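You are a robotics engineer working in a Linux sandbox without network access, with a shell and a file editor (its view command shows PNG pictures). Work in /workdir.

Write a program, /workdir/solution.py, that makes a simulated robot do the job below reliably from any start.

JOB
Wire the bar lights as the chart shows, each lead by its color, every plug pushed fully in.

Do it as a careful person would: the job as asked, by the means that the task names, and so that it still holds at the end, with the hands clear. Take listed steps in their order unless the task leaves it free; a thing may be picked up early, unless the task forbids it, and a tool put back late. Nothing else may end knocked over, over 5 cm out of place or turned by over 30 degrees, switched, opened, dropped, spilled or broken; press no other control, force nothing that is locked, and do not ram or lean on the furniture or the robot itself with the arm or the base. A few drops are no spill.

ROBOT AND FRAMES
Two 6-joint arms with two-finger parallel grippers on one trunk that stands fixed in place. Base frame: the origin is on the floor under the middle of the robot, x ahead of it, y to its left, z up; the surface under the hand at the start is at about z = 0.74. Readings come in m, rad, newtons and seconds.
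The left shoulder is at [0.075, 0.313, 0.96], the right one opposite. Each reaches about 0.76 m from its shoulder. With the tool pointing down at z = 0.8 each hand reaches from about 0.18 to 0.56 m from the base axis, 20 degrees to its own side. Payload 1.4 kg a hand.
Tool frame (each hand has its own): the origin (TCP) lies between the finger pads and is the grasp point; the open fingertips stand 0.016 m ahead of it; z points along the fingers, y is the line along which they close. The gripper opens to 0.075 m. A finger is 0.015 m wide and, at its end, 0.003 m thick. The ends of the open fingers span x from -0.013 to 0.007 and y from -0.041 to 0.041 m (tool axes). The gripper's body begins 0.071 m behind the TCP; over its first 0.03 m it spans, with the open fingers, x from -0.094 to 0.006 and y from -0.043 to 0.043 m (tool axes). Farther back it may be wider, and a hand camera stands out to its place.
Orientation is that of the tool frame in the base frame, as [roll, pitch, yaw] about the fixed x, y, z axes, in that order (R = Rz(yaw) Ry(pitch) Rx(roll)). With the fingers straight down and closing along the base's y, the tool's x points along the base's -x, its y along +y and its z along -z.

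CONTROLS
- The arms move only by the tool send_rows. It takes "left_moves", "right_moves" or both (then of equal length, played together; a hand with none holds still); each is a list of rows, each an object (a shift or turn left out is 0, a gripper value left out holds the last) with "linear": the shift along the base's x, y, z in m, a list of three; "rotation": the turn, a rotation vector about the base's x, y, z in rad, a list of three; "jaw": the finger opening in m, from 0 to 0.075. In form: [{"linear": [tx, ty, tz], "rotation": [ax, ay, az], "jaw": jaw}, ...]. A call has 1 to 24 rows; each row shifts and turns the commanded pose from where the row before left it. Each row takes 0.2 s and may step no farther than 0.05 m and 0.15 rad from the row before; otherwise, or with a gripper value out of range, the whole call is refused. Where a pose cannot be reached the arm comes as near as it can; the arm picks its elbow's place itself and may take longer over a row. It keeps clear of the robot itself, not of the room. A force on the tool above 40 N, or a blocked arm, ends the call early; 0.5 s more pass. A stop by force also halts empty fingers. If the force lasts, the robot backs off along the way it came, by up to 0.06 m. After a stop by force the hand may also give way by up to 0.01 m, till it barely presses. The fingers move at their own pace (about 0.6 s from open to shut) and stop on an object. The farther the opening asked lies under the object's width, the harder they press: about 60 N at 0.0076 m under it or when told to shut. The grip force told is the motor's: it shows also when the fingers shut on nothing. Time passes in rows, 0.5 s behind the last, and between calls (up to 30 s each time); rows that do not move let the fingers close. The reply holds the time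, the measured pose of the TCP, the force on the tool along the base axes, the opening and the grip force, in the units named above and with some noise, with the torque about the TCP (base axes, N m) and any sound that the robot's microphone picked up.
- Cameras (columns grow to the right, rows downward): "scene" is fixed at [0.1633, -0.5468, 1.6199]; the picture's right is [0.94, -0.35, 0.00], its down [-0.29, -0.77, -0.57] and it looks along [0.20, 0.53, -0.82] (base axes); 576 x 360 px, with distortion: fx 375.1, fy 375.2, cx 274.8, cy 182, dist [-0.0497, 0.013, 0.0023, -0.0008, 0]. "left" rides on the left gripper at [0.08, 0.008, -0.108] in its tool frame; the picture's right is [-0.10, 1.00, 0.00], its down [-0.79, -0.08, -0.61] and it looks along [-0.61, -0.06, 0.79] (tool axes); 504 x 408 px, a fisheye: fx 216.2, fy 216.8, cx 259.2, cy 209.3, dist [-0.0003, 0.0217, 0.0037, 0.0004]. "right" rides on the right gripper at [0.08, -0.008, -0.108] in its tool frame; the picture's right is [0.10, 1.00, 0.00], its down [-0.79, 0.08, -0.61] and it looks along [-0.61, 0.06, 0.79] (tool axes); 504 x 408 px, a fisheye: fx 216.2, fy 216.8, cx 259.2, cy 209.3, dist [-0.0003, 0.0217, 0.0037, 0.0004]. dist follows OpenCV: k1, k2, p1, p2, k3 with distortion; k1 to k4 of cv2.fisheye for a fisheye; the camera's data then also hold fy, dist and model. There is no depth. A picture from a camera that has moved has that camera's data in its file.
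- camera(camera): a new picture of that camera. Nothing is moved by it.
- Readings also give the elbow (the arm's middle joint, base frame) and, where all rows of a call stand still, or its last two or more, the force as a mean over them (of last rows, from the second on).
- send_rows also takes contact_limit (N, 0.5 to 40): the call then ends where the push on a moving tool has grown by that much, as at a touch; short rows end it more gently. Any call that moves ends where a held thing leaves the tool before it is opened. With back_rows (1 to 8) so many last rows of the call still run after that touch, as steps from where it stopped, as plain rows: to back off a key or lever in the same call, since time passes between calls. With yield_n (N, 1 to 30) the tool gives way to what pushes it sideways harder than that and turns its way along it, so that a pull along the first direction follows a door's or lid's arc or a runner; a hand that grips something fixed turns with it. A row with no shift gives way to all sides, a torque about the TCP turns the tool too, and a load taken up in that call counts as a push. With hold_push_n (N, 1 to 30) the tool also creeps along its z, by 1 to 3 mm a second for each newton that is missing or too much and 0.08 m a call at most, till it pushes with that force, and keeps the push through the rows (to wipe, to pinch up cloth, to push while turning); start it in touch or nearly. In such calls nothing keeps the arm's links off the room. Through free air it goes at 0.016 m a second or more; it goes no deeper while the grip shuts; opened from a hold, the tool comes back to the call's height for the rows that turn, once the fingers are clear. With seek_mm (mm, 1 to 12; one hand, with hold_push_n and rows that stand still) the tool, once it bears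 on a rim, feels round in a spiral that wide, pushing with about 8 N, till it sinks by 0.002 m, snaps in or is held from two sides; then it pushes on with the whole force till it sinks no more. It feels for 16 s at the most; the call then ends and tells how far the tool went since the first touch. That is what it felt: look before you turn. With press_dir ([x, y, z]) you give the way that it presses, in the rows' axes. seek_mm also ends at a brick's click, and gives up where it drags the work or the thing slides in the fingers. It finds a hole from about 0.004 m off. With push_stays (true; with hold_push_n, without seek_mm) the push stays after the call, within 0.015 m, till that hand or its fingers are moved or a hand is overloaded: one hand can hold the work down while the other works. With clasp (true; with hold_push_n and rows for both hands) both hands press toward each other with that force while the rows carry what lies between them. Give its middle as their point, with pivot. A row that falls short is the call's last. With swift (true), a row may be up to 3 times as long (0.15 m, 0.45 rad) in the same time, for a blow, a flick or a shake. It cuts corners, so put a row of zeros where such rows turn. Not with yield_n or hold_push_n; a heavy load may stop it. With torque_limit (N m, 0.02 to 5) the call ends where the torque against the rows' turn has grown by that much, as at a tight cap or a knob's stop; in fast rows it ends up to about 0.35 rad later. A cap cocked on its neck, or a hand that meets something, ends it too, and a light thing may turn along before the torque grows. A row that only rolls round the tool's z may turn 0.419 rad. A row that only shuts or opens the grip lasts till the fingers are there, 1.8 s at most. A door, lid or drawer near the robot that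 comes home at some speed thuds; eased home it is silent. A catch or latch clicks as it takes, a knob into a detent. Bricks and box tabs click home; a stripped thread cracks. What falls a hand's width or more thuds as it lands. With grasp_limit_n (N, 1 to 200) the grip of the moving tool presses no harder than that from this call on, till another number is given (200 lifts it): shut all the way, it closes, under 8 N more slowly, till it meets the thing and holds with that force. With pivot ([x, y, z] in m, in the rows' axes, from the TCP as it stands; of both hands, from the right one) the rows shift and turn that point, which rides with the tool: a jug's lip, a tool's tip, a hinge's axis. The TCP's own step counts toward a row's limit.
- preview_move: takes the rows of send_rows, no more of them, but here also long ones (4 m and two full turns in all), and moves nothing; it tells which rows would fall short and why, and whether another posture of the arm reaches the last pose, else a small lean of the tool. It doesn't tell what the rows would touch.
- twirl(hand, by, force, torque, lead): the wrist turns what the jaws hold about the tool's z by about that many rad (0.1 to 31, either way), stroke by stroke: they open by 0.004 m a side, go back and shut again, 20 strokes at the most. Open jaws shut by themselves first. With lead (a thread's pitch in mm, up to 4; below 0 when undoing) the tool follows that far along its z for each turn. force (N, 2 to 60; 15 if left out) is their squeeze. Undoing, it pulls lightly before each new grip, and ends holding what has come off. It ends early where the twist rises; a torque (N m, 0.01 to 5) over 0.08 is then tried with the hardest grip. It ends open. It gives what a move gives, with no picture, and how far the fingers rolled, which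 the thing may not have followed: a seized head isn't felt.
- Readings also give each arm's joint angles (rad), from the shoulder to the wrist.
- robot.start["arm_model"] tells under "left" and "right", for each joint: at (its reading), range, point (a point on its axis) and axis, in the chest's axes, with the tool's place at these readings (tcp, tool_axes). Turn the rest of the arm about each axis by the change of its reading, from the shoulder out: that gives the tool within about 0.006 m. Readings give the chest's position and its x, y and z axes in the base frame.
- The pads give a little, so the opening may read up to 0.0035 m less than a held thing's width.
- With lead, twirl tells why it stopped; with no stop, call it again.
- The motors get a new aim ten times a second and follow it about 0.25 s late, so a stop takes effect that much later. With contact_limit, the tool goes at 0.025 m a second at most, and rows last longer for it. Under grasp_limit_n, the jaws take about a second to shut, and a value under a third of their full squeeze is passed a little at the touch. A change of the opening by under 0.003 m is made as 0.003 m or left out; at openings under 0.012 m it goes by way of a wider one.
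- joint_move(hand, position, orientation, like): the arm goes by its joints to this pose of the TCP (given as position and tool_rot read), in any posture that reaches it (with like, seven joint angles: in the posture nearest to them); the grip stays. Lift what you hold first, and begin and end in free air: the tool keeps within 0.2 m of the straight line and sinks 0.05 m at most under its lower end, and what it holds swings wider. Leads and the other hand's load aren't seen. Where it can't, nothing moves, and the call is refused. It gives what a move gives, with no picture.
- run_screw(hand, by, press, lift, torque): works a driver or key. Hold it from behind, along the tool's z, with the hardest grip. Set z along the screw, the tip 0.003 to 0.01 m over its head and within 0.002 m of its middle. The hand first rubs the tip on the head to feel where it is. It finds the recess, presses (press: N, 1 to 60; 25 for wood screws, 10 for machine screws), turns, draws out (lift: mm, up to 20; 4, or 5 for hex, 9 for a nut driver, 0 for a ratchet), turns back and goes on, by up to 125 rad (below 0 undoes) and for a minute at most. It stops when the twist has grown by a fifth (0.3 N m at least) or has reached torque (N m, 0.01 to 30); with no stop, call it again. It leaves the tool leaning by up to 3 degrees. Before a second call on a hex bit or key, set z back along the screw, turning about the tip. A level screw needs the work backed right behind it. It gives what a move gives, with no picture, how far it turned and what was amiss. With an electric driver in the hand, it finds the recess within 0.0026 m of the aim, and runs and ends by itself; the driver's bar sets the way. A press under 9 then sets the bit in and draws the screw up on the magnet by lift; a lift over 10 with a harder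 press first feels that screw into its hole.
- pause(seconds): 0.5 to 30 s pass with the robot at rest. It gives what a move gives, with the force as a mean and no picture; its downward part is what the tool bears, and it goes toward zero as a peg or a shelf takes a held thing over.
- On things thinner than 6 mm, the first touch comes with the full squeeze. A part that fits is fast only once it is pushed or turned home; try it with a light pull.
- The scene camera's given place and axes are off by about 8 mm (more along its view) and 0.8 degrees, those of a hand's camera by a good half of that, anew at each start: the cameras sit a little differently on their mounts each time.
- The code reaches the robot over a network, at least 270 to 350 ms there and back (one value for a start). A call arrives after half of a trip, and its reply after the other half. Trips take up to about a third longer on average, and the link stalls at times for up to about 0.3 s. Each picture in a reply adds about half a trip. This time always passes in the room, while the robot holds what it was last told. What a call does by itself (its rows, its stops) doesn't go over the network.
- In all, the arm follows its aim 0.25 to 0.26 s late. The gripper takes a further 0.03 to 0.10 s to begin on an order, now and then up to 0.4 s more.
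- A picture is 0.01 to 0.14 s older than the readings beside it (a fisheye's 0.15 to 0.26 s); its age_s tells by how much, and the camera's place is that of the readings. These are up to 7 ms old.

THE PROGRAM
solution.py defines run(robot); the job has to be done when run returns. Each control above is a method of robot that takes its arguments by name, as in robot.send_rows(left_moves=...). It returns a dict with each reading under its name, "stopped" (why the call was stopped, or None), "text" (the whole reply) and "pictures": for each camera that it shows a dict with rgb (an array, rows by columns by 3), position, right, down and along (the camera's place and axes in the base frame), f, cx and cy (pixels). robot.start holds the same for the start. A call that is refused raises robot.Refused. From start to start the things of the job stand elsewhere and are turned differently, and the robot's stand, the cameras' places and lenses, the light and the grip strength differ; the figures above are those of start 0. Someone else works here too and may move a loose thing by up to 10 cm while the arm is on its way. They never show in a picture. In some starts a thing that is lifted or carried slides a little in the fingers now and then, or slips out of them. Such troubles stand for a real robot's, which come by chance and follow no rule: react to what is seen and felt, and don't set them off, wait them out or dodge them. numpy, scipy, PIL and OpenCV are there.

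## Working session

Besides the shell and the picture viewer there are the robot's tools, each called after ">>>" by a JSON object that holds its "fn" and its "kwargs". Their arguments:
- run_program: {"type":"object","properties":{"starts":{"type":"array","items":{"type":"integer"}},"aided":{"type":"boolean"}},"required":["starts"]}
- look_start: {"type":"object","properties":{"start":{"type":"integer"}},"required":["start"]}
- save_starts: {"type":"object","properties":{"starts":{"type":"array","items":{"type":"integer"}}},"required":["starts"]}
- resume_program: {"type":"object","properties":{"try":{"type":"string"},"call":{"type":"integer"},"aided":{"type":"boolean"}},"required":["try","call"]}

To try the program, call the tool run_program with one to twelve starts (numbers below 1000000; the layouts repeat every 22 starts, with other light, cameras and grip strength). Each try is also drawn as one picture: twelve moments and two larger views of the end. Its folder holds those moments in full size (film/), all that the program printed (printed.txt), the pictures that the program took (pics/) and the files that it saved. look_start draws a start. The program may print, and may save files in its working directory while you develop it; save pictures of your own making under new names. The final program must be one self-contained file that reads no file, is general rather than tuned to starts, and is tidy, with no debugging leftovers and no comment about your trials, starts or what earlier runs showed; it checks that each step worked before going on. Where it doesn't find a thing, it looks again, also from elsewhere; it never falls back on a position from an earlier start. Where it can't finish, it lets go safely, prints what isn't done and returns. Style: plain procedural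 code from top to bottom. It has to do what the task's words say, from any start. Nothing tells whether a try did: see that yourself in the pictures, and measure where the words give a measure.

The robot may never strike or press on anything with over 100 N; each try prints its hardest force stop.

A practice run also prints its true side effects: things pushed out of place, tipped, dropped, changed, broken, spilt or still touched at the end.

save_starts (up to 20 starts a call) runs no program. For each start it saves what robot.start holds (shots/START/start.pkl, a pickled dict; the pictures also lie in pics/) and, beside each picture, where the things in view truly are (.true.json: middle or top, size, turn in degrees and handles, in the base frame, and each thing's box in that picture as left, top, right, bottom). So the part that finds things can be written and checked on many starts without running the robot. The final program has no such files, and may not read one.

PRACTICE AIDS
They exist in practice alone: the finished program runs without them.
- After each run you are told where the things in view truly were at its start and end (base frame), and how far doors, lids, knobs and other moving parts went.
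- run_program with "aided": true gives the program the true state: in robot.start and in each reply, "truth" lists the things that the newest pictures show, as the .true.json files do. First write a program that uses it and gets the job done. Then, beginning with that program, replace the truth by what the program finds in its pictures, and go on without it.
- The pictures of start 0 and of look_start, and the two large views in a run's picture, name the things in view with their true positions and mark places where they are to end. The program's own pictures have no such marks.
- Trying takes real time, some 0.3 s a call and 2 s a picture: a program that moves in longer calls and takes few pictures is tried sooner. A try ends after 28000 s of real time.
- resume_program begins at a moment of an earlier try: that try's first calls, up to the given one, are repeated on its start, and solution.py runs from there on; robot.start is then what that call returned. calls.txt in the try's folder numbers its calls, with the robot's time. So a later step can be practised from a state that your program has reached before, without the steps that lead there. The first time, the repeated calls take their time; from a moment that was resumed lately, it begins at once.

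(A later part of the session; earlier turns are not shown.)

```bash
cd /workdir/s; cat p2_arm.py p3_look.py
```

```text
# ---------------------------------------------------------------- the arms

JOINTS = [0, 1, 3, 4, 5, 6]                            # the third of the seven readings never moves
DRAG = np.array([3, 15, 7.5, 9, 7, 5]) * 1e-3          # how far friction keeps a joint behind its command
PLAY = np.array([2.7, .4, 0, .5, 1.1, .8]) * 1e-3      # how far backlash keeps it behind its reading
SAG = np.array([0, 26, -18, 79, 100, 0]) * 1e-3        # how far it bends unread, per m of the hand's lever
STIFFNESS = np.array([80., 80, 80, 10, 10, 10])        # N m / rad
# What an arm learns of itself: joint offsets, its camera's mount, where the bar stands.
ERROR_SIZES = np.r_[[.009] * 3, [.06] * 3, .005, .005, .008, [.005] * 3, .2, .2, .02]
BAR_GUESS = np.array([.5, 0, .74])
ARMS = {}


def read_pose(reply, name):
    return frame(reply[name + '_position'], Rotation.from_euler('xyz', reply[name + '_tool_rot']).as_matrix())


def new_arm(start, name):
    model, chest, lens = start['arm_model'][name], np.array(start['chest position']), start['pictures'][name]
    axes, at = np.array(model['axis'])[JOINTS], np.array(model['at'])[JOINTS]
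    eye = frame(lens['position'], upright([lens['right'], lens['down'], lens['along']]))
    return dict(name=name, side=1 if name == 'left' else -1, at=at, range=np.array(model['range'])[JOINTS].T,
                points=np.array(model['point'])[JOINTS] + chest, axes=axes / np.linalg.norm(axes, axis=1)[:, None],
                home=frame(chest + model['tcp'], upright(model['tool_axes'])), lens=lens,
                mount=np.linalg.inv(read_pose(start, name)) @ eye, errors=np.zeros(15), views=[], tips=[],
                q=at, command=at, slack=np.zeros(6), jaw=start[name + '_grip_width'], force=np.zeros(3),
                parked=False, snapped=False)


def forward(arm, q):
    """The tool's pose in the base frame by the robot's own model, and its Jacobian."""
    R, t, axes, points = np.eye(3), np.zeros(3), [], []
    for axis, point, angle in zip(arm['axes'], arm['points'], q - arm['at']):
        axes.append(R @ axis)
        points.append(R @ point + t)
        R = R @ turn(axis * angle)
        t = points[-1] - R @ point
    T = frame(t, R) @ arm['home']
    return T, np.vstack([np.cross(axes, T[:3, 3] - points).T, np.transpose(axes)])


def inverse(arm, goal, q):
    scale = np.array([1, 1, 1, .2, .2, .2])
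    for _ in range(30):
        T, J = forward(arm, q)
        error, J = gap(goal, T) * scale, J * scale[:, None]
        if np.linalg.norm(error) < 2e-5:
            break
        step = np.linalg.solve(J.T @ J + 1e-5 * np.eye(6), J.T @ error)
        before, q = q, np.clip(q + step * min(1, .5 / abs(step).max()), *(arm['range'] + [[-.15], [.15]]))
        if abs(q - before).max() < 1e-4:
            break
    return q, np.linalg.norm(error)


def sag(T, J):
    """How far the hand's weight bends each joint."""
    lever = -.12 * T[:3, 2]
    return -SAG * (J[2] + J[3] * lever[1] - J[4] * lever[0])


def hand_at(arm, q=None, slack=None, errors=None):
    """Where the tool truly is, in the bar's frame."""
    q, slack, errors = [arm[k] if v is None else v for k, v in (('q', q), ('slack', slack), ('errors', errors))]
    T, J = forward(arm, q + errors[:6] - PLAY * slack)
    return shifted(nudge(T, J @ sag(T, J)), errors[12:15] - BAR_GUESS)


def mount_of(arm):
    return nudge(arm['mount'], arm['errors'][6:12])


def joints_for(arm, goal, seed=None, margin=.04):
    """The joint readings at which the tool truly is at goal; None where it is out of reach."""
    goal, offsets = shifted(goal, BAR_GUESS - arm['errors'][12:15]), arm['errors'][:6]
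    if seed is None:
        away = goal[:3, 3] - .15 * goal[:3, 2] - arm['points'][0]
        seed = np.array([-np.arctan2(away[1], away[0]), .7, 1.4, .5, 1.57, 0])
    q, error = inverse(arm, goal, seed + offsets)
    q = q - offsets - sag(*forward(arm, q))
    if error < 3e-4 and min((q - arm['range'][0]).min(), (arm['range'][1] - q).min()) > margin:
        return q


def calibrate(arm):
    def misfit(x):
        errors = x * ERROR_SIZES
        mount = nudge(arm['mount'], errors[6:12])
        views = [W @ gap(eye, hand_at(arm, q, slack, errors) @ mount) for q, slack, eye, W in arm['views']]
        tips = [(project(arm['lens'], mount, point) - uv) / [.4, 1] for point, uv in arm['tips']]
        return np.concatenate([x] + views + tips)

    arm['errors'] = least_squares(misfit, arm['errors'] / ERROR_SIZES, loss='soft_l1', f_scale=2.5, max_nfev=8).x * ERROR_SIZES


# ---------------------------------------------------------------- the gripper's shape and the room it needs

# Cuts through a finger along the tool's z: z, x of its slanted edge, thickness.
FINGER = np.array([(16, -5, 2), (8, -12.5, 3.2), (0, -20, 4.5), (-10, -29, 7), (-19, -37, 10.5), (-28, -45, 14),
                   (-35, -60, 17), (-42, -75, 20), (-55, -80, 23), (-71, -94, 23)]) * MM
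HOUSING = np.array(list(product(np.linspace(-.094, .006, 5), np.linspace(-.05, .05, 5), (-.071, -.1)))
                   + list(product((-.08, -.044, -.008), (-.035, .035), (-.14, -.18, -.22)))
                   + list(product((.03, .064, .096), (-.022, .022), (-.094, -.124))))
OBSTACLES = np.concatenate([
    BAR, [([.008, y - .02, 0], [.048, y + .02, z]) for (y, _), z in zip(UNITS, (.05, .068, .05, .06, .06, .06))],
    [([CHART_FOOT + CHART_LEAN * z, -.213, 0], [.6, .213, z + .02]) for z in np.arange(0, .27, .02)],
    [([-.2, .383, 0], [.6, 1, .072]), ([-.2, -1, 0], [.6, -.44, .03])]])


def finger_points(jaw, side):
    """One finger's corners and edges, cut by cut."""
    return np.array([[(x, side * (jaw / 2 + y), z) for x in np.linspace(front, .006, 5) for y in (0, thick)]
                     for z, front, thick in FINGER])


def gripper_points(jaw):
    return np.concatenate([finger_points(jaw, side).reshape(-1, 3) for side in (-1, 1)] + [HOUSING])


def clearance(points):
    """How near the points come to the bar, the chart's stand and the things at either side."""
    out = np.maximum(OBSTACLES[:, 0] - points[:, None], points[:, None] - OBSTACLES[:, 1])
    return (np.linalg.norm(np.maximum(out, 0), axis=-1) + np.minimum(out.max(-1), 0)).min()


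def headroom(hand, jaw):
    points = place(hand, gripper_points(jaw))
    return min(clearance(points), points[:, 2].min())


def unhidden(arm, jaw, rim):
    """1 where the hand's camera sees past its own gripper, keeping rim px off it."""
    lens, mount = arm['lens'], mount_of(arm)
    hidden = np.zeros(lens['rgb'].shape[:2], np.uint8)
    parts = [HOUSING[HOUSING[:, 0] < .01]]
    for side in (-1, 1):
        cuts = finger_points(jaw, side)
        parts += [np.r_[a, b] for a, b in zip(cuts, cuts[1:])]
    for part in parts:
        cv2.fillConvexPoly(hidden, cv2.convexHull(np.int32(16 * project(lens, mount, part))), 1, shift=4)
    hidden = cv2.dilate(hidden, np.ones((2 * rim + 1, 2 * rim + 1)))
    pixels = np.dstack(np.meshgrid(np.arange(hidden.shape[1]), np.arange(hidden.shape[0])))
    return np.float32(in_view(lens, pixels) & (hidden == 0))


# ---------------------------------------------------------------- moving

def send(robot, arm, rows, **options):
    reply = robot.send_rows(**{arm['name'] + '_moves': rows}, **options)
    q = inverse(arm, read_pose(reply, arm['name']), np.array(reply[arm['name'] + '_joint angles'])[JOINTS])[0]
    arm.update(slack=np.clip(arm['slack'] + (q - arm['q']) / .002, -1, 1), q=q, parked=False,
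               jaw=reply[arm['name'] + '_grip_width'], force=np.array(reply[arm['name'] + '_contact_force']))
    arm['snapped'] = arm['snapped'] or 'snap' in reply['text']
    arm['cut short'] = bool(reply['stopped']) or 'out of reach' in reply['text']
    log_move(arm, reply)  #DEV
    return reply


def rows_through(arm, path):
    poses = [forward(arm, q)[0] for q in path]
    return [dict(linear=list(s[:3]), rotation=list(s[3:])) for s in (gap(b, a) for a, b in zip(poses, poses[1:]))]


def command(robot, arm, path, pace=1., jaw=None):
    """Leads the commanded joints along path, easing in and out. False where the robot cut it short."""
    path = np.array([arm['command']] + list(path))
    fine = np.concatenate([np.linspace(a, b, 6, endpoint=False) for a, b in zip(path, path[1:])] + [path[-1:]])
    poses = [forward(arm, q)[0] for q in fine]
    steps = np.array([gap(b, a) for a, b in zip(poses, poses[1:])])
    effort = np.maximum(np.linalg.norm(steps[:, :3], axis=1) / .04, np.linalg.norm(steps[:, 3:], axis=1) / .13)
    effort = np.r_[0, np.cumsum(effort + 1e-6)]
    count = int(effort[-1] / pace) + 2 + 3 * (effort[-1] > .5)
    speeds = np.minimum(np.minimum(np.arange(count) + 1, np.arange(count, 0, -1) - .5), 3)
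    marks = np.r_[0, np.cumsum(speeds)] / speeds.sum() * effort[-1]
    rows = rows_through(arm, np.array([np.interp(marks, effort, joint) for joint in fine.T]).T)
    if jaw is not None:
        rows[0]['jaw'] = jaw
    for i in range(0, len(rows), 24):
        send(robot, arm, rows[i:i + 24])
        if arm['cut short']:
            arm['command'] = arm['q']
            return False
    arm['command'] = path[-1]
    return True


def drive(robot, arm, path, pace=1., jaw=None):
    """Moves through these joint readings in free air, leading each joint by its friction and backlash."""
    aims, last, aim = [], arm['q'] - PLAY * arm['slack'], arm['command']
    fine = abs(path[-1] - last).max() < .04
    for q in path:
        way = np.sign(q - last) * (abs(q - last) > .0012)
        lead = DRAG * np.where(fine & (way * (aim - last) < 0), .6, 1)
        aims += [np.where(way == 0, aim, end + way * (lead + PLAY)) for end in (last, q)]
        aim, last = aims[-1], np.where(way == 0, last, q)
    done = command(robot, arm, aims, pace, jaw)
    arm['command'] = arm['q'] + np.clip(arm['command'] - arm['q'] + way * .1 * done, -DRAG, DRAG)
    return done


def glide(robot, arm, goals, pace=.5, jaw=None):
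    """Moves the tool in straight lines through these poses."""
    path, pose = [arm['q']], hand_at(arm)
    for goal in goals:
        step = gap(goal, pose)
        count = int(max(np.linalg.norm(step[:3]) / .03, np.linalg.norm(step[3:]) / .2)) + 1
        for k in range(1, count + 1):
            path.append(joints_for(arm, nudge(pose, step * k / count), path[-1], 0))
            if path[-1] is None:
                return False
        pose = goal
    return drive(robot, arm, path[1:], pace, jaw)


def settle(robot, arm, goal, within, tries=4):
    for _ in range(tries):
        if np.linalg.norm(gap(goal, hand_at(arm)) * [1, 1, 1, .04, .04, .04]) > within:
            glide(robot, arm, [goal], .3)


def nearest(arm, goal, q, firmness=.1):
    """Joint readings that bring the tool to goal's place, turned as nearly like goal as the arm can."""
    low, high = arm['range'] + [[.04], [-.04]]
    low[2] = min(.55, max(low[2], q[2]))
    weights = np.array([1, 1, 1] + [firmness] * 3)
    return least_squares(lambda q: gap(goal, hand_at(arm, q)) * weights, np.clip(q, low + 1e-6, high - 1e-6),
                         bounds=(low, high), max_nfev=12).x


def travel(robot, arm, q, jaw=None, pace=1., room=.035):
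    """Goes to the joint readings q, in an arc high enough to clear everything."""
    other = ARMS['right' if arm['name'] == 'left' else 'left']
    if not other['parked'] and q is not arm.get('rest'):
        park(robot, other)
    shares = np.linspace(0, 1, 9)
    line = [arm['q'] + (q - arm['q']) * s for s in shares]
    wide = max(arm['jaw'], jaw or 0)
    needed = min([room] + [headroom(hand_at(arm, end), wide) - .002 for end in (arm['q'], q)])
    for height in (0, .03, .06, .1, .15):
        lifts = height * np.minimum(1, 5 * np.minimum(shares, 1 - shares))
        path = [nearest(arm, shifted(hand_at(arm, p), lift * Z), p) if lift else p for p, lift in zip(line, lifts)]
        if all(headroom(hand_at(arm, p), wide) > needed for p in path[1:-1]):
            break
    return drive(robot, arm, path[1:], pace, jaw)


def park(robot, arm):
    """Takes the hand up and out to its own side."""
    arm['rest'] = inverse(arm, hand_pose([.22, arm['side'] * .52, 1.02], arm['side'] * 30, 10), arm['at'])[0]
    travel(robot, arm, arm['rest'])
    arm['parked'] = True


def set_jaw(robot, arm, jaw):
    send(robot, arm, [{'jaw': jaw}, {}, {}])


# ---------------------------------------------------------------- looking

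def look(robot, arm):
    reply = robot.camera(camera=arm['name'])  #DEV
    picture = dict(reply['pictures'][arm['name']])
    log_picture(arm, picture, reply)  #DEV
    return prepared(arm, picture)


def prepared(arm, picture):
    rgb = np.float32(picture['rgb']) / 255
    picture.update(eye=hand_at(arm) @ mount_of(arm), free=unhidden(arm, arm['jaw'], 2 if arm['tips'] else 6), grey=rgb.mean(2),
                   warm=(rgb[..., 0] - rgb[..., 2]) / (rgb[..., 0] + rgb[..., 2] + .1))
    return picture


def learn_from(arm, picture, eye):
    """Adds the bar as this picture shows it to what the arm knows of itself."""
    fit = fit_eye(picture, eye, np.array([.02] * 3 + [.06] * 3), (8, 4, 2.5))
    if fit:
        cover = 2 * np.linalg.inv(fit[1] + np.eye(6)) + np.diag([.0004] * 3 + [.002] * 3) ** 2
        arm['views'].append((arm['q'], arm['slack'], fit[0], np.linalg.cholesky(np.linalg.inv(cover)).T))
        say('view', gap(fit[0], picture['eye']) * [1e3, 1e3, 1e3, 57, 57, 57], len(picture['found']))  #DEV
        calibrate(arm)
        picture['eye'] = fit[0]
    return bool(fit)


def find_bar(arm, picture):
    shifts = np.array(list(product(np.arange(-.16, .161, .01), np.arange(-.26, .261, .015), [0])))
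    score = likeness(picture, np.array([shifted(picture['eye'], s) for s in shifts]), 3)
    for _ in range(6):
        shift = shifts[score.argmax()]
        score[np.linalg.norm(shifts - shift, axis=1) < .04] = -9
        if learn_from(arm, picture, rough_eye(picture, shifted(picture['eye'], shift), 1)):
            return True
    return False


def finger_tip(grey, near):
    """The pixel at which a finger's dark outline has grown 6 px wide."""
    u, v = np.int32(near)
    window = grey[v - 25:v + 35, u - 30:u + 31]
    dark, bright = np.percentile(window, [5, 70])
    cover = np.clip((bright - window) / (bright - dark), 0, 1)
    parts = cv2.connectedComponents(np.uint8(cover > .6))[1]
    finger = parts == np.bincount(parts[-1], cover[-1] > .6).argmax()
    cover = np.clip((cover - .1) / .8, 0, 1) * cv2.dilate(np.uint8(finger), np.ones((5, 5)))
    widths = cover.sum(1)
    i = max(1, np.argmax(widths > 6))
    column = np.average(np.arange(61), weights=cover[i - 1:i + 1].sum(0) + 1e-9)
    return np.array([u - 30 + column, v - 25 + np.interp(6, widths[i - 1:i + 1], [i - 1, i])])


# Poses from which the left hand sees the bar (mirrored for the right): x, y, z, yaw, pitch, roll.
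STUDY_POSES = [(-.06, .2, .15, -10, 30, 10), (-.05, .24, .13, -45, 20, -10), (-.07, .04, .11, 25, 15, 10),
               (-.04, .08, .075, 0, 30, 0), (-.05, -.06, .1, -50, 35, -10), (-.02, .16, .2, -30, 15, 0),
               (-.08, .12, .14, -20, 5, 15), (-.04, .16, .08, 30, 40, -10), (0, .1, .12, -70, 15, 15),
               (0, .2, .11, 60, 20, -15), (-.04, -.16, .09, -45, 35, 0), (.02, -.04, .11, -30, 35, 0),
               (-.06, .12, .1, 0, 20, 0), (-.06, .02, .12, -20, 25, 0)]


def study_bar(robot, arm):
    """Finds the bar, and learns from several views of it where the hand and its camera truly are."""
    side, greys = arm['side'], []
    for x, y in ((-.12, .12), (-.12, 0), (-.16, .24), (-.06, .1)):
        q = joints_for(arm, hand_pose([x, side * y, .18], 0, 20))
        if q is not None and travel(robot, arm, q, .075) and find_bar(arm, look(robot, arm)):
            break
    else:
        return False
    for x, y, z, yaw, pitch, roll in STUDY_POSES:
        q = joints_for(arm, hand_pose([x, side * y, z], side * yaw, pitch, side * roll))
        if len(arm['views']) < 13 and q is not None and travel(robot, arm, q):
            picture = look(robot, arm)
            greys.append(picture['grey'])
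            if len(arm['views']) < 4 or not learn_from(arm, picture, picture['eye']):
                learn_from(arm, picture, rough_eye(picture, picture['eye'], .5))
    if len(arm['views']) < 5:
        return False
    for tip in np.array([[.006, -.0393, .012], [.006, .0393, .012]]):
        arm['tips'].append((tip, finger_tip(np.max(greys, 0), project(arm['lens'], mount_of(arm), tip))))
    calibrate(arm)
    say('errors', arm['errors'] * 1e3)  #DEV
    return True


def sharpness(lens, free, eye, points):
    """How well a camera at eye shows these points on the table, from 0 to 1."""
    view = eye[:3, 3] - points
    distance = np.linalg.norm(view, axis=-1)
    grain = distance / lens['f'] / np.sqrt(np.clip(view[..., 2] / distance, .01, 1))
    shown = (sample(free, project(lens, eye, points)) > .9) & ~behind_bar(eye, points)
    return shown * np.clip((.002 - grain) / .001, 0, 1)


def best_view(points, weights, busy=None):
    """The arm and joint readings from which the weighted points are seen best."""
    middle, options = np.average(points, 0, weights), []
    for arm in ARMS.values():
        free, mount = unhidden(arm, 0, 12), mount_of(arm)
        for _ in range(500):
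            eye = middle * [1, 1, 0] + RNG.uniform([-.12, -.25, .16], [.04, .25, .28])
            hand = hand_pose([0, 0, 0], *RNG.uniform([-100, -10, -25], [100, 30, 25]))
            hand[:3, 3] = eye - (hand @ mount)[:3, 3]
            gain = sharpness(arm['lens'], free, hand @ mount, points) @ weights
            options.append((gain * (.85 if arm['parked'] else 1), arm, hand))
    for gain, arm, hand in sorted(options, key=lambda option: -option[0]):
        q = joints_for(arm, hand, margin=.08) if headroom(hand, .03) > .03 else None
        if q is not None:
            return arm, q
```

```bash
cd /workdir/s; cat p4_plugs.py p5_grip.py
```

```text
# ---------------------------------------------------------------- finding plugs

COLOURS = ['black', 'yellow', 'green', 'red', 'blue']
# A plug's frame lies in the middle of its body, with x along the pin.
BODY = np.array([(x * a, y * b, z * c) for x, y, z in product((-1, 1), repeat=3)
                 for a, b, c in ((12.5, 5, 5), (11.5, 6, 5), (11.5, 5, 6))]) * MM
RING = np.array([(0, np.cos(t), np.sin(t)) for t in np.arange(8) * np.pi / 4])
BOOT = np.r_[RING * .004 - .0125 * X, RING * .003 - .023 * X]
STUB = np.r_[RING * .002 - .023 * X, RING * .002 - .031 * X]
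PIN_TIP = .0225 * X
# The table is mapped in cells of a millimetre, at the height of a lying plug's axis.
CORNER = np.array([-.2, -.44])
GRID = np.dstack([*(np.mgrid[:440, :840] * MM + CORNER[:, None, None]), np.full((440, 840), .006)])
CLUTTER = {colour: np.zeros((440, 840), bool) for colour in COLOURS}    # where each lead was last seen
LOOSE = {colour: [] for colour in COLOURS}                              # its loose plugs: pose, doubt (mm)
SEATED = {}                                                             # socket: the colour that is in it


def cells(points):
    return np.clip(np.int32(np.rint((points[..., :2] - CORNER) / MM)), 0, [439, 839])


def cast(eye, points):
    """Where these points appear on the table's map from a camera at eye."""
    return (eye + (points - eye) * (eye[2] - .006) / np.maximum(eye[2] - points[:, 2:], .01))[:, :2]


def tints(rgb):
    """How surely each pixel has each lead's colour, for colours given relative to the table's."""
    r, g, b = np.moveaxis(rgb, -1, 0)
    hues = np.clip([(np.minimum(r, 1.25 * g) - b) / (r + .15) / .5 - .25, (g - np.maximum(r, b)) / (g + .15) / .4,
                    (r - np.maximum(1.3 * g, b)) / (r + .15) / .55, (b - np.maximum(r, g)) / (b + .15) / .45], 0, 1)
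    dark = np.clip((.58 - rgb.max(-1)) / .26, 0, 1) * np.clip(1.4 - 2 * hues.max(0), 0, 1)
    return np.concatenate([dark[None], hues])


def table_view(picture):
    """Lays the picture on the table's map: its tints, and each cell's blur (mm; inf where it is hidden)."""
    eye = picture['eye'][:3, 3]
    uv = project(picture, picture['eye'], GRID)
    distance = np.linalg.norm(GRID - eye, axis=-1)
    blur = np.float32(distance / picture['f'] * np.sqrt(distance / (eye[2] - .006)) / MM)
    hidden = np.uint8((sample(picture['free'], uv) < .9) | (GRID[..., 1] > .383))
    seated = [([-.04, SOCKETS[s] - .007, .017], [0, SOCKETS[s] + .007, .032]) for s in SEATED]
    solids = [np.array(list(product(*zip(low, high)))) for low, high in list(OBSTACLES[:13]) + seated]
    solids.append(np.array([(CHART_FOOT + z * CHART_LEAN, y, z) for y in (-.21, .21) for z in (0, .9 * eye[2])]))
    for corners in solids:
        outline = (cast(eye, corners) - CORNER)[:, ::-1] / MM
        cv2.fillConvexPoly(hidden, cv2.convexHull(np.int32(outline)), 1)
    blur[cv2.dilate(hidden, np.ones((3, 3))) > 0] = np.inf
    rgb = sample(np.float32(picture['rgb']), uv, cv2.INTER_CUBIC)
    table = rgb[(blur < 3) & (GRID[..., 0] > -.17)][::7]
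    picture['white'] = np.median(table, 0) if len(table) > 300 else np.percentile(picture['rgb'], 85, (0, 1))
    picture.update(tints=dict(zip(COLOURS, tints(rgb / np.float32(picture['white'] + 1)))), blur=blur)


def outside(corners, points):
    """How far the points lie outside the corners' convex outline; negative inside."""
    hull = corners[cv2.convexHull(np.float32(corners), returnPoints=False)[:, 0]]
    normals = (np.roll(hull, -1, 0) - hull)[:, ::-1] * [1, -1]
    normals /= np.linalg.norm(normals, axis=1)[:, None] + 1e-12
    return (points @ normals.T - (hull * normals).sum(1)).max(1)


def lying(x, y, yaw, rise=0, tilt=0):
    return frame([x, y, .006 + rise], turn(yaw * Z) @ turn(-tilt * Y))


def patch(picture, colour, spot, half):
    """The camera's place, and the cells in view about this spot with their tint."""
    i, j = cells(spot)
    window = np.s_[max(0, i - half):i + half + 1, max(0, j - half):j + half + 1]
    shown = np.isfinite(picture['blur'][window])
    return picture['eye'][:3, 3], GRID[window][shown][:, :2], picture['tints'][colour][window][shown]


def beyond(x, eye, points):
    """How far (mm) cells lie outside a plug's outline. x: the outline's growth, then the arguments of lying."""
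    plug = lying(*x[1:])
    return np.min([outside(cast(eye, place(plug, part)), points) for part in (BODY, BOOT, STUB)], 0) / MM - x[0]


def tint_misfit(x, patches, soft):
    parts = [.5 - .5 * np.tanh(beyond(x, eye, points) / soft) - tint for eye, points, tint in patches]
    return np.concatenate(parts + [np.multiply(x, [2, 0, 0, 0, 60, 8][:len(x)])])


def fit_outline(x, patches, band, soft):
    """The plug near x that explains the tints best, the misfit, and how many cells it rests on."""
    near = [abs(beyond(x, eye, points)) < band for eye, points, _ in patches]
    patches = [(eye, points[k], tint[k]) for (eye, points, tint), k in zip(patches, near)]
    fit = least_squares(tint_misfit, x, args=(patches, soft), x_scale=[1, MM, MM, .08, MM, .08][:len(x)],
                        loss='soft_l1', f_scale=.3, max_nfev=8)
    return fit.x, np.sqrt(np.mean(fit.fun ** 2)) + .1 * max(0, abs(fit.x[0]) - 1), min(k.sum() for k in near)


def fit_lying(picture, colour, spot):
    patches = [patch(picture, colour, spot, 36)]
    x = min(([0, *spot, yaw] for yaw in np.arange(16) * np.pi / 8), key=lambda x: (tint_misfit(x, patches, 2) ** 2).sum())
    x = min((fit_outline(np.add(x, [0, 0, 0, flip]), patches, 7, 2)[0] for flip in (0, np.pi)),
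            key=lambda x: (tint_misfit(x, patches, 1.5) ** 2).sum())
    x, misfit, count = fit_outline(x, patches, 3, 1)
    return lying(*x[1:]), misfit, min(1, count / 600)


def fit_raised(pictures, colour, plug):
    """A plug that the first picture shows from above, fitted to all the pictures with its height left free."""
    eye, spot = pictures[0]['eye'][:3, 3], plug[:3, 3]
    patches = [patch(picture, colour, spot[:2], 60) for picture in pictures]
    guesses = [[0, *(spot + (eye - spot) * rise / (eye[2] - .006))[:2], yaw_of(plug), rise, 0] for rise in np.arange(-.004, .033, .004)]
    x = min(guesses, key=lambda x: (tint_misfit(x, patches, 2) ** 2).sum())
    x, misfit, count = fit_outline(fit_outline(x, patches, 6, 2)[0], patches, 3, 1)
    say('raised', np.array(x) * [1, 1e3, 1e3, 57, 1e3, 57], round(misfit, 2), count)  #DEV
    return lying(*x[1:5]) if misfit < .42 and count > 150 else None


def note_plugs(picture):
    """Brings the map and the list of loose plugs up to date from a picture."""
    table_view(picture)
    blur = picture['blur']
    for colour, tint in picture['tints'].items():
        CLUTTER[colour][blur < 2] = tint[blur < 2] > .45
        if list(SEATED.values()).count(colour) == 2:
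            continue
        thick = cv2.morphologyEx(np.uint8((tint > .5) & (blur < 2.1)), cv2.MORPH_OPEN, cv2.getStructuringElement(cv2.MORPH_ELLIPSE, (8, 8)))
        _, _, sizes, middles = cv2.connectedComponentsWithStats(thick)
        found = []
        for size, middle in zip(sizes[1:], middles[1:]):
            if 120 < size[4] < 1200 and max(size[2:4]) < 70:
                spot = middle[::-1] * MM + CORNER
                pose, misfit, share = fit_lying(picture, colour, spot)
                picture.setdefault('fits', []).append((colour, pose, misfit, share, blur[tuple(cells(spot))], size[4]))  #DEV
                if misfit < .45 and share > .3:
                    found.append((pose, min(2, blur[tuple(cells(spot))]) / min(1, share + .15) ** 2 + 2 * (misfit > .3)))
        for pose, old_doubt in LOOSE[colour]:
            same = [k for k, (new, _) in enumerate(found) if np.linalg.norm(new[:3, 3] - pose[:3, 3]) < .02]
            if same and found[same[0]][1] > max(1.3, old_doubt):
                found[same[0]] = pose, old_doubt
            elif not same and blur[tuple(cells(place(pose, BODY)).T)].max() > 1.6:
                found.append((pose, old_doubt))
        LOOSE[colour] = found


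def other_leads(colour):
    return np.any([taken for other, taken in CLUTTER.items() if other != colour], 0)


def buried(colour):
    """How many cells of other leads lie in the gaps of this one, as they do where they cross over it."""
    bridged = cv2.morphologyEx(np.uint8(CLUTTER[colour]), cv2.MORPH_CLOSE, np.ones((7, 31)))
    return ((bridged > CLUTTER[colour]) & other_leads(colour)).sum()


AREA = np.array(list(product([-.18, -.155, -.13, -.105, -.08, -.055, -.03, -.008, .066, .085, .11, .135, .16, .18],
                             np.arange(-.39, .37, .025), [.006])))


def find_plugs(robot, colour, count):
    """Looks about, first where they are suspected, till count loose plugs of this colour are seen well."""
    unseen = np.ones(len(AREA))
    for _ in range(14):
        if sum(doubt < 1.8 for _, doubt in LOOSE[colour]) >= count or unseen.max() < .6:
            break
        interest = 1. + 3 * cv2.dilate(np.uint8(CLUTTER[colour]), np.ones((41, 41)))[tuple(cells(AREA).T)]
        for pose, doubt in LOOSE[colour]:
            interest += 60 * (doubt >= 1.8) * (np.linalg.norm(AREA - pose[:3, 3], axis=1) < .04)
        arm, q = best_view(AREA, interest * unseen ** 3 + 1e-6)
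        travel(robot, arm, q, 0)
        picture = look(robot, arm)
        note_plugs(picture)
        unseen = np.minimum(unseen, 1 - sharpness(picture, picture['free'], picture['eye'], AREA))
    return [pose for pose, doubt in sorted(LOOSE[colour], key=lambda seen: seen[1]) if doubt < 5][:count]


# ---------------------------------------------------------------- taking plugs up and laying them down

FINGERTIP = np.array([.0005, 0, .016])
OPENING = .022
# Grips on a lying plug: from the pin's side (1) or the cord's (0), pitch, roll about the plug.
GRIPS = list(product([0], (30, 24, 38, 12, 0), range(-30, 31, 5))) + list(product([1], (0, 12, 24), range(-30, 31, 5)))


def fit_to_insert(grip):
    return grip[0] == 0 and grip[1] > 20 and abs(grip[2]) <= 15


def grip_on(plug, grip, above=0):
    """The tool's pose for this grip: the fingertips on the surface that the plug lies on, or that much above it."""
    back, pitch, roll = grip
    axes = plug[:3, :3] @ turn(np.radians(roll) * X)
    hand = frame(place(plug, (.002 if back else -.004) * X), axes) @ hand_pose([0, 0, 0], 180 * back, pitch) @ frame(-FINGERTIP)
    tips = np.concatenate([finger_points(OPENING, side)[0] for side in (-1, 1)])
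    height = place(hand, tips)[:, 2].min() - (plug[2, 3] - .006)
    return shifted(hand, (above - height) * axes[:, 2] / axes[2, 2])


def held_by(grip):
    """Where a plug taken with this grip lies in the tool's frame."""
    return np.linalg.inv(grip_on(lying(0, 0, 0), (*grip[:2], 0))) @ lying(0, 0, 0)


def before_socket(socket, held, distance):
    """The tool's pose at which the held plug's pin points at the socket from this distance."""
    return frame([-distance, SOCKETS[socket], HOLE_HEIGHT] - PIN_TIP) @ np.linalg.inv(held)


def reaches(arm, poses, margin=.06):
    q = None
    for pose in poses:
        q = joints_for(arm, pose, q, margin)
        if q is None or q[2] < .45:
            return False
    return True


def can_insert(arm, socket, grip):
    poses = [before_socket(socket, held_by(grip), distance) for distance in (.04, -.025)]
    return fit_to_insert(grip) and reaches(arm, poses, .12)


def room_for(plug, grip):
    return clearance(place(grip_on(plug, grip), gripper_points(OPENING)))


def crowded(plug, colour):
    """Whether another lead lies where the fingertips have to go."""
    spots = place(plug, np.array(list(product(np.arange(-11, 8), (-14, -12, -10, -8, 8, 10, 12, 14), [0]))) * MM)
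    return other_leads(colour)[tuple(cells(spots).T)].sum() > 4


def best_grip(plug, colour, socket, worst=9.):
    """The cheapest way to take a plug that is to go to the socket, as cost, arm and grip; None where there is none."""
    options, tight = [], crowded(plug, colour)
    for arm in ARMS.values():
        serves = {pitch: can_insert(arm, socket, (0, pitch, 0)) for pitch in (0, 12, 24, 30, 38)}
        for grip in GRIPS:
            cost = abs(grip[2]) / 12 + abs(grip[1] - 30 * (1 - grip[0])) / 50 + 2 * (not (fit_to_insert(grip) and serves[grip[1]]))
            options.append((cost + 2 * tight + (arm['side'] > 0) * (plug[0, 3] > .03), arm, grip))
    best = None
    for cost, arm, grip in sorted(options, key=lambda option: option[0]):
        if cost >= worst:
            break
        room = room_for(plug, grip)
        cost += max(0, .005 - room) / .002
        if cost < worst and room > 0 and reaches(arm, [grip_on(plug, grip), grip_on(plug, grip, .045)]):
            best, worst = (cost, arm, grip), cost
    return best


def holding(arm):
    return .007 < arm['jaw'] < .0135


def look_down_on(robot, arm, colour, plug, yaw):
    """A picture from straight above the plug, and the plug as it shows; None where it is no longer there."""
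    options, free, mount = [], unhidden(arm, OPENING, 8), mount_of(arm)
    for swing, pitch, height, back in product((0, -30, 30, -60, 60), (0, 12, 24), (.17, .2), (0, .03, .06)):
        hand = hand_pose([0, 0, 0], yaw + swing, pitch)
        hand[:3, 3] = plug[:3, 3] + heading(yaw + swing) @ [-back, 0, height] - (hand @ mount)[:3, 3]
        shown = sharpness(arm['lens'], free, hand @ mount, place(plug, 2 * BODY * [1, 1, 0])).mean()
        options.append((abs(swing) / 100 + back * 10 + height * 5 - 4 * shown, hand))
    for _, hand in sorted(options, key=lambda option: option[0]):
        if headroom(hand, OPENING) > .025 and reaches(arm, [hand]):
            travel(robot, arm, joints_for(arm, hand), OPENING)
            break
    picture = look(robot, arm)
    LOOSE[colour] = [(pose, max(doubt, 3) if pose is plug else doubt) for pose, doubt in LOOSE[colour]]
    note_plugs(picture)
    near = [pose for pose, _ in LOOSE[colour] if np.linalg.norm(gap(pose, plug) * [1, 1, 1, 0, 0, .05]) < .03]
    return picture, near[0] if near else None


def forget(colour, plug):
    LOOSE[colour] = [(pose, doubt) for pose, doubt in LOOSE[colour] if np.linalg.norm(pose[:2, 3] - plug[:2, 3]) > .02]


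def take(robot, arm, colour, plug, grip):
    """Looks at the plug from two sides, grips it and lifts it. False where it has moved or the grip fails."""
    overhead, plug = look_down_on(robot, arm, colour, plug, np.degrees(yaw_of(plug)) + 180 * grip[0])
    if plug is None or not reaches(arm, [grip_on(plug, grip), grip_on(plug, grip, .045)], .02):
        return False
    travel(robot, arm, joints_for(arm, grip_on(plug, grip, .045), margin=0), OPENING)
    picture = look(robot, arm)
    table_view(picture)
    raised = fit_raised([overhead, picture], colour, plug)
    if raised is not None and room_for(raised, grip) < -.002:
        return False
    forget(colour, plug)
    if raised is None:
        return False
    above = .004 if crowded(raised, colour) else -.003
    glide(robot, arm, [grip_on(raised, grip, .018)])
    settle(robot, arm, grip_on(raised, grip, .018), .002, 3)
    glide(robot, arm, [grip_on(raised, grip, above)], .3)
    say('down', raised[:3, :3].T @ gap(hand_at(arm), grip_on(raised, grip))[:3] * 1e3, above, arm['force'])  #DEV
    set_jaw(robot, arm, 0)
    say('shut', raised[:3, :3].T @ gap(hand_at(arm), grip_on(raised, grip))[:3] * 1e3, arm['jaw'])  #DEV
    if not holding(arm):
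        set_jaw(robot, arm, OPENING)
    glide(robot, arm, [grip_on(raised, grip, .045)], .4)
    if not holding(arm):
        LOOSE[colour].append((plug, 6.))
    return holding(arm)


def resting_place(arm, grip, colour, socket, other, wish):
    """A clear spot near wish where this hand can lay its plug down and from which the plug can be put in."""
    free = cv2.distanceTransform(np.uint8(~other_leads(colour)), cv2.DIST_L2, 3) * MM
    options = []
    for x, y, yaw in RNG.uniform([-.14, wish[1] - .15, -2.3], [-.045, wish[1] + .15, 2.3], (2000, 3)):
        plug = lying(x, y, yaw)
        along = place(plug, np.outer([.015, 0, -.015, -.05, -.11], X))
        away = plug[:2, 3] - other[:2]
        if along[3, 0] > -.175 and along[4, 0] < -.035 and -.38 < y < .33 and np.linalg.norm(away) < .35:
            bend = abs(np.angle(np.exp(1j * yaw) / complex(*away)))
            options.append((np.linalg.norm(plug[:2, 3] - wish[:2]) / .1 + bend + abs(yaw) / 2
                            + max(0, .028 - free[tuple(cells(along[:3]).T)].min()) / .003, plug))
    usable = []
    for _, plug in sorted(options, key=lambda option: option[0]):
        if len(usable) < 60 and reaches(arm, [grip_on(plug, grip), grip_on(plug, grip, .05)]) and room_for(plug, grip) > .005:
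            usable.append(plug)
            if all(best_grip(plug @ frame([0, 0, 0], heading(off)), colour, socket, .6) for off in (-15, 15)):
                return plug
    return min(usable, key=lambda plug: abs(yaw_of(plug)), default=None)


def lay_down(robot, arm, colour, grip, plug):
    """Lowers the held plug to the table at this pose and leaves it there."""
    say('rest', plug[:2, 3] * 1e3, np.degrees(yaw_of(plug)).round())  #DEV
    travel(robot, arm, joints_for(arm, grip_on(plug, grip, .05), margin=0), pace=.6)
    glide(robot, arm, [grip_on(plug, grip, .001)], .4)
    set_jaw(robot, arm, OPENING)
    glide(robot, arm, [grip_on(plug, grip, .05)], .4)
    LOOSE[colour].append((plug, 6.))


def carry_over(robot, arm, grip, colour, other):
    """Hoists a whole lead by the held plug and sets its other end down before the bar. Gives that end's place."""
    hand, path = hand_at(arm), [arm['q']]
    way = np.r_[(other - hand[:3, 3])[:2], 0]
    for angle in np.radians([15, 30, 45, 60, 75]):
        spot = hand[:3, 3] + way * .7 * (1 - np.cos(angle)) + .49 * np.sin(angle) * Z
        path.append(nearest(arm, frame(np.minimum(spot, [.13, 1, 1]), hand[:3, :3]), path[-1], .01))
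    axes = grip_on(lying(0, 0, np.radians(100 if grip[0] else 50)), grip)[:3, :3]
    seed = np.array([arm['side'] * .6, .7, 1.4, .5, 1.57, 0])
    for y in np.arange(-.35, 0, .03):
        landing, down = np.array([-.095, y, 0]), [seed]
        for height, ahead in ((.47, 0), (.4, 0), (.33, 0), (.27, .04), (.2, .11)):
            for _ in range(2):
                droop = .045 * (hand_at(arm, down[-1]) @ held_by(grip))[:3, 0] * [1, 1, 0]
                spot = landing + droop + [0, ahead, height]
                q = nearest(arm, frame(spot, axes), down[-1], .01)
                down[-1] = q
            down.append(q)
            if np.linalg.norm(hand_at(arm, q)[:3, 3] - spot) > .02:
                break
        else:
            break
    say('over', hand_at(arm, path[-1])[:3, 3] * 1e3, landing * 1e3, (hand_at(arm, down[0]) @ held_by(grip))[:3, 0])  #DEV
    LOOSE[colour] = [(lying(*landing[:2], -np.pi / 2), 9.)]
    CLUTTER[colour][:] = False
    for stretch, pace in ((path[1:], .6), (down[:1], .5), (down[1:-1], .4)):
        if holding(arm):
            drive(robot, arm, stretch, pace)
    return landing


def rake(robot, colour, plug):
    """Drags a plug that the fingers cannot get around toward open table, by pressing on its top."""
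    way = np.array([.115 if plug[0, 3] > .03 else -.09, np.clip(plug[1, 3], -.33, .3), plug[2, 3]]) - plug[:3, 3]
    way /= np.linalg.norm(way) + 1e-9
    options = []
    for arm, yaw, pitch, off in product(ARMS.values(), range(-60, 61, 15), range(0, 36, 4), (0, .003, .006)):
        hand = hand_pose(plug[:3, 3] + off * way + .008 * Z, yaw, pitch) @ frame(-FINGERTIP)
        room = min(.006, clearance(place(hand, gripper_points(0))))
        options.append((off / .003 - room / .002 + abs(yaw) / 90 + abs(pitch - 16) / 40 - arm['side'] * plug[1, 3], room, arm, hand))
    for _, room, arm, hand in sorted(options, key=lambda option: option[0]):
        if room > 0 and reaches(arm, [hand, shifted(hand, .05 * Z)]):
            say('rake', arm['name'], hand[:3, 2], room)  #DEV
            travel(robot, arm, joints_for(arm, shifted(hand, .05 * Z)), 0)
            glide(robot, arm, [shifted(hand, .008 * Z)])
            settle(robot, arm, shifted(hand, .008 * Z), .0015, 3)
            path = [arm['q']]
            for stroke, height in ((0, -.009), (.012, -.009), (.024, -.009), (.036, -.009), (.036, .03)):
                path.append(nearest(arm, shifted(hand, stroke * way + height * Z), path[-1], .01))
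            drive(robot, arm, path[1:5], .15)
            say('raked', gap(hand_at(arm), hand)[:3] * 1e3, arm['force'])  #DEV
            drive(robot, arm, [nearest(arm, shifted(hand_at(arm), .05 * Z), arm['q'], .01)], .4)
            forget(colour, plug)
            LOOSE[colour].append((shifted(plug, .015 * way), 6.))
            return True
    return False
```

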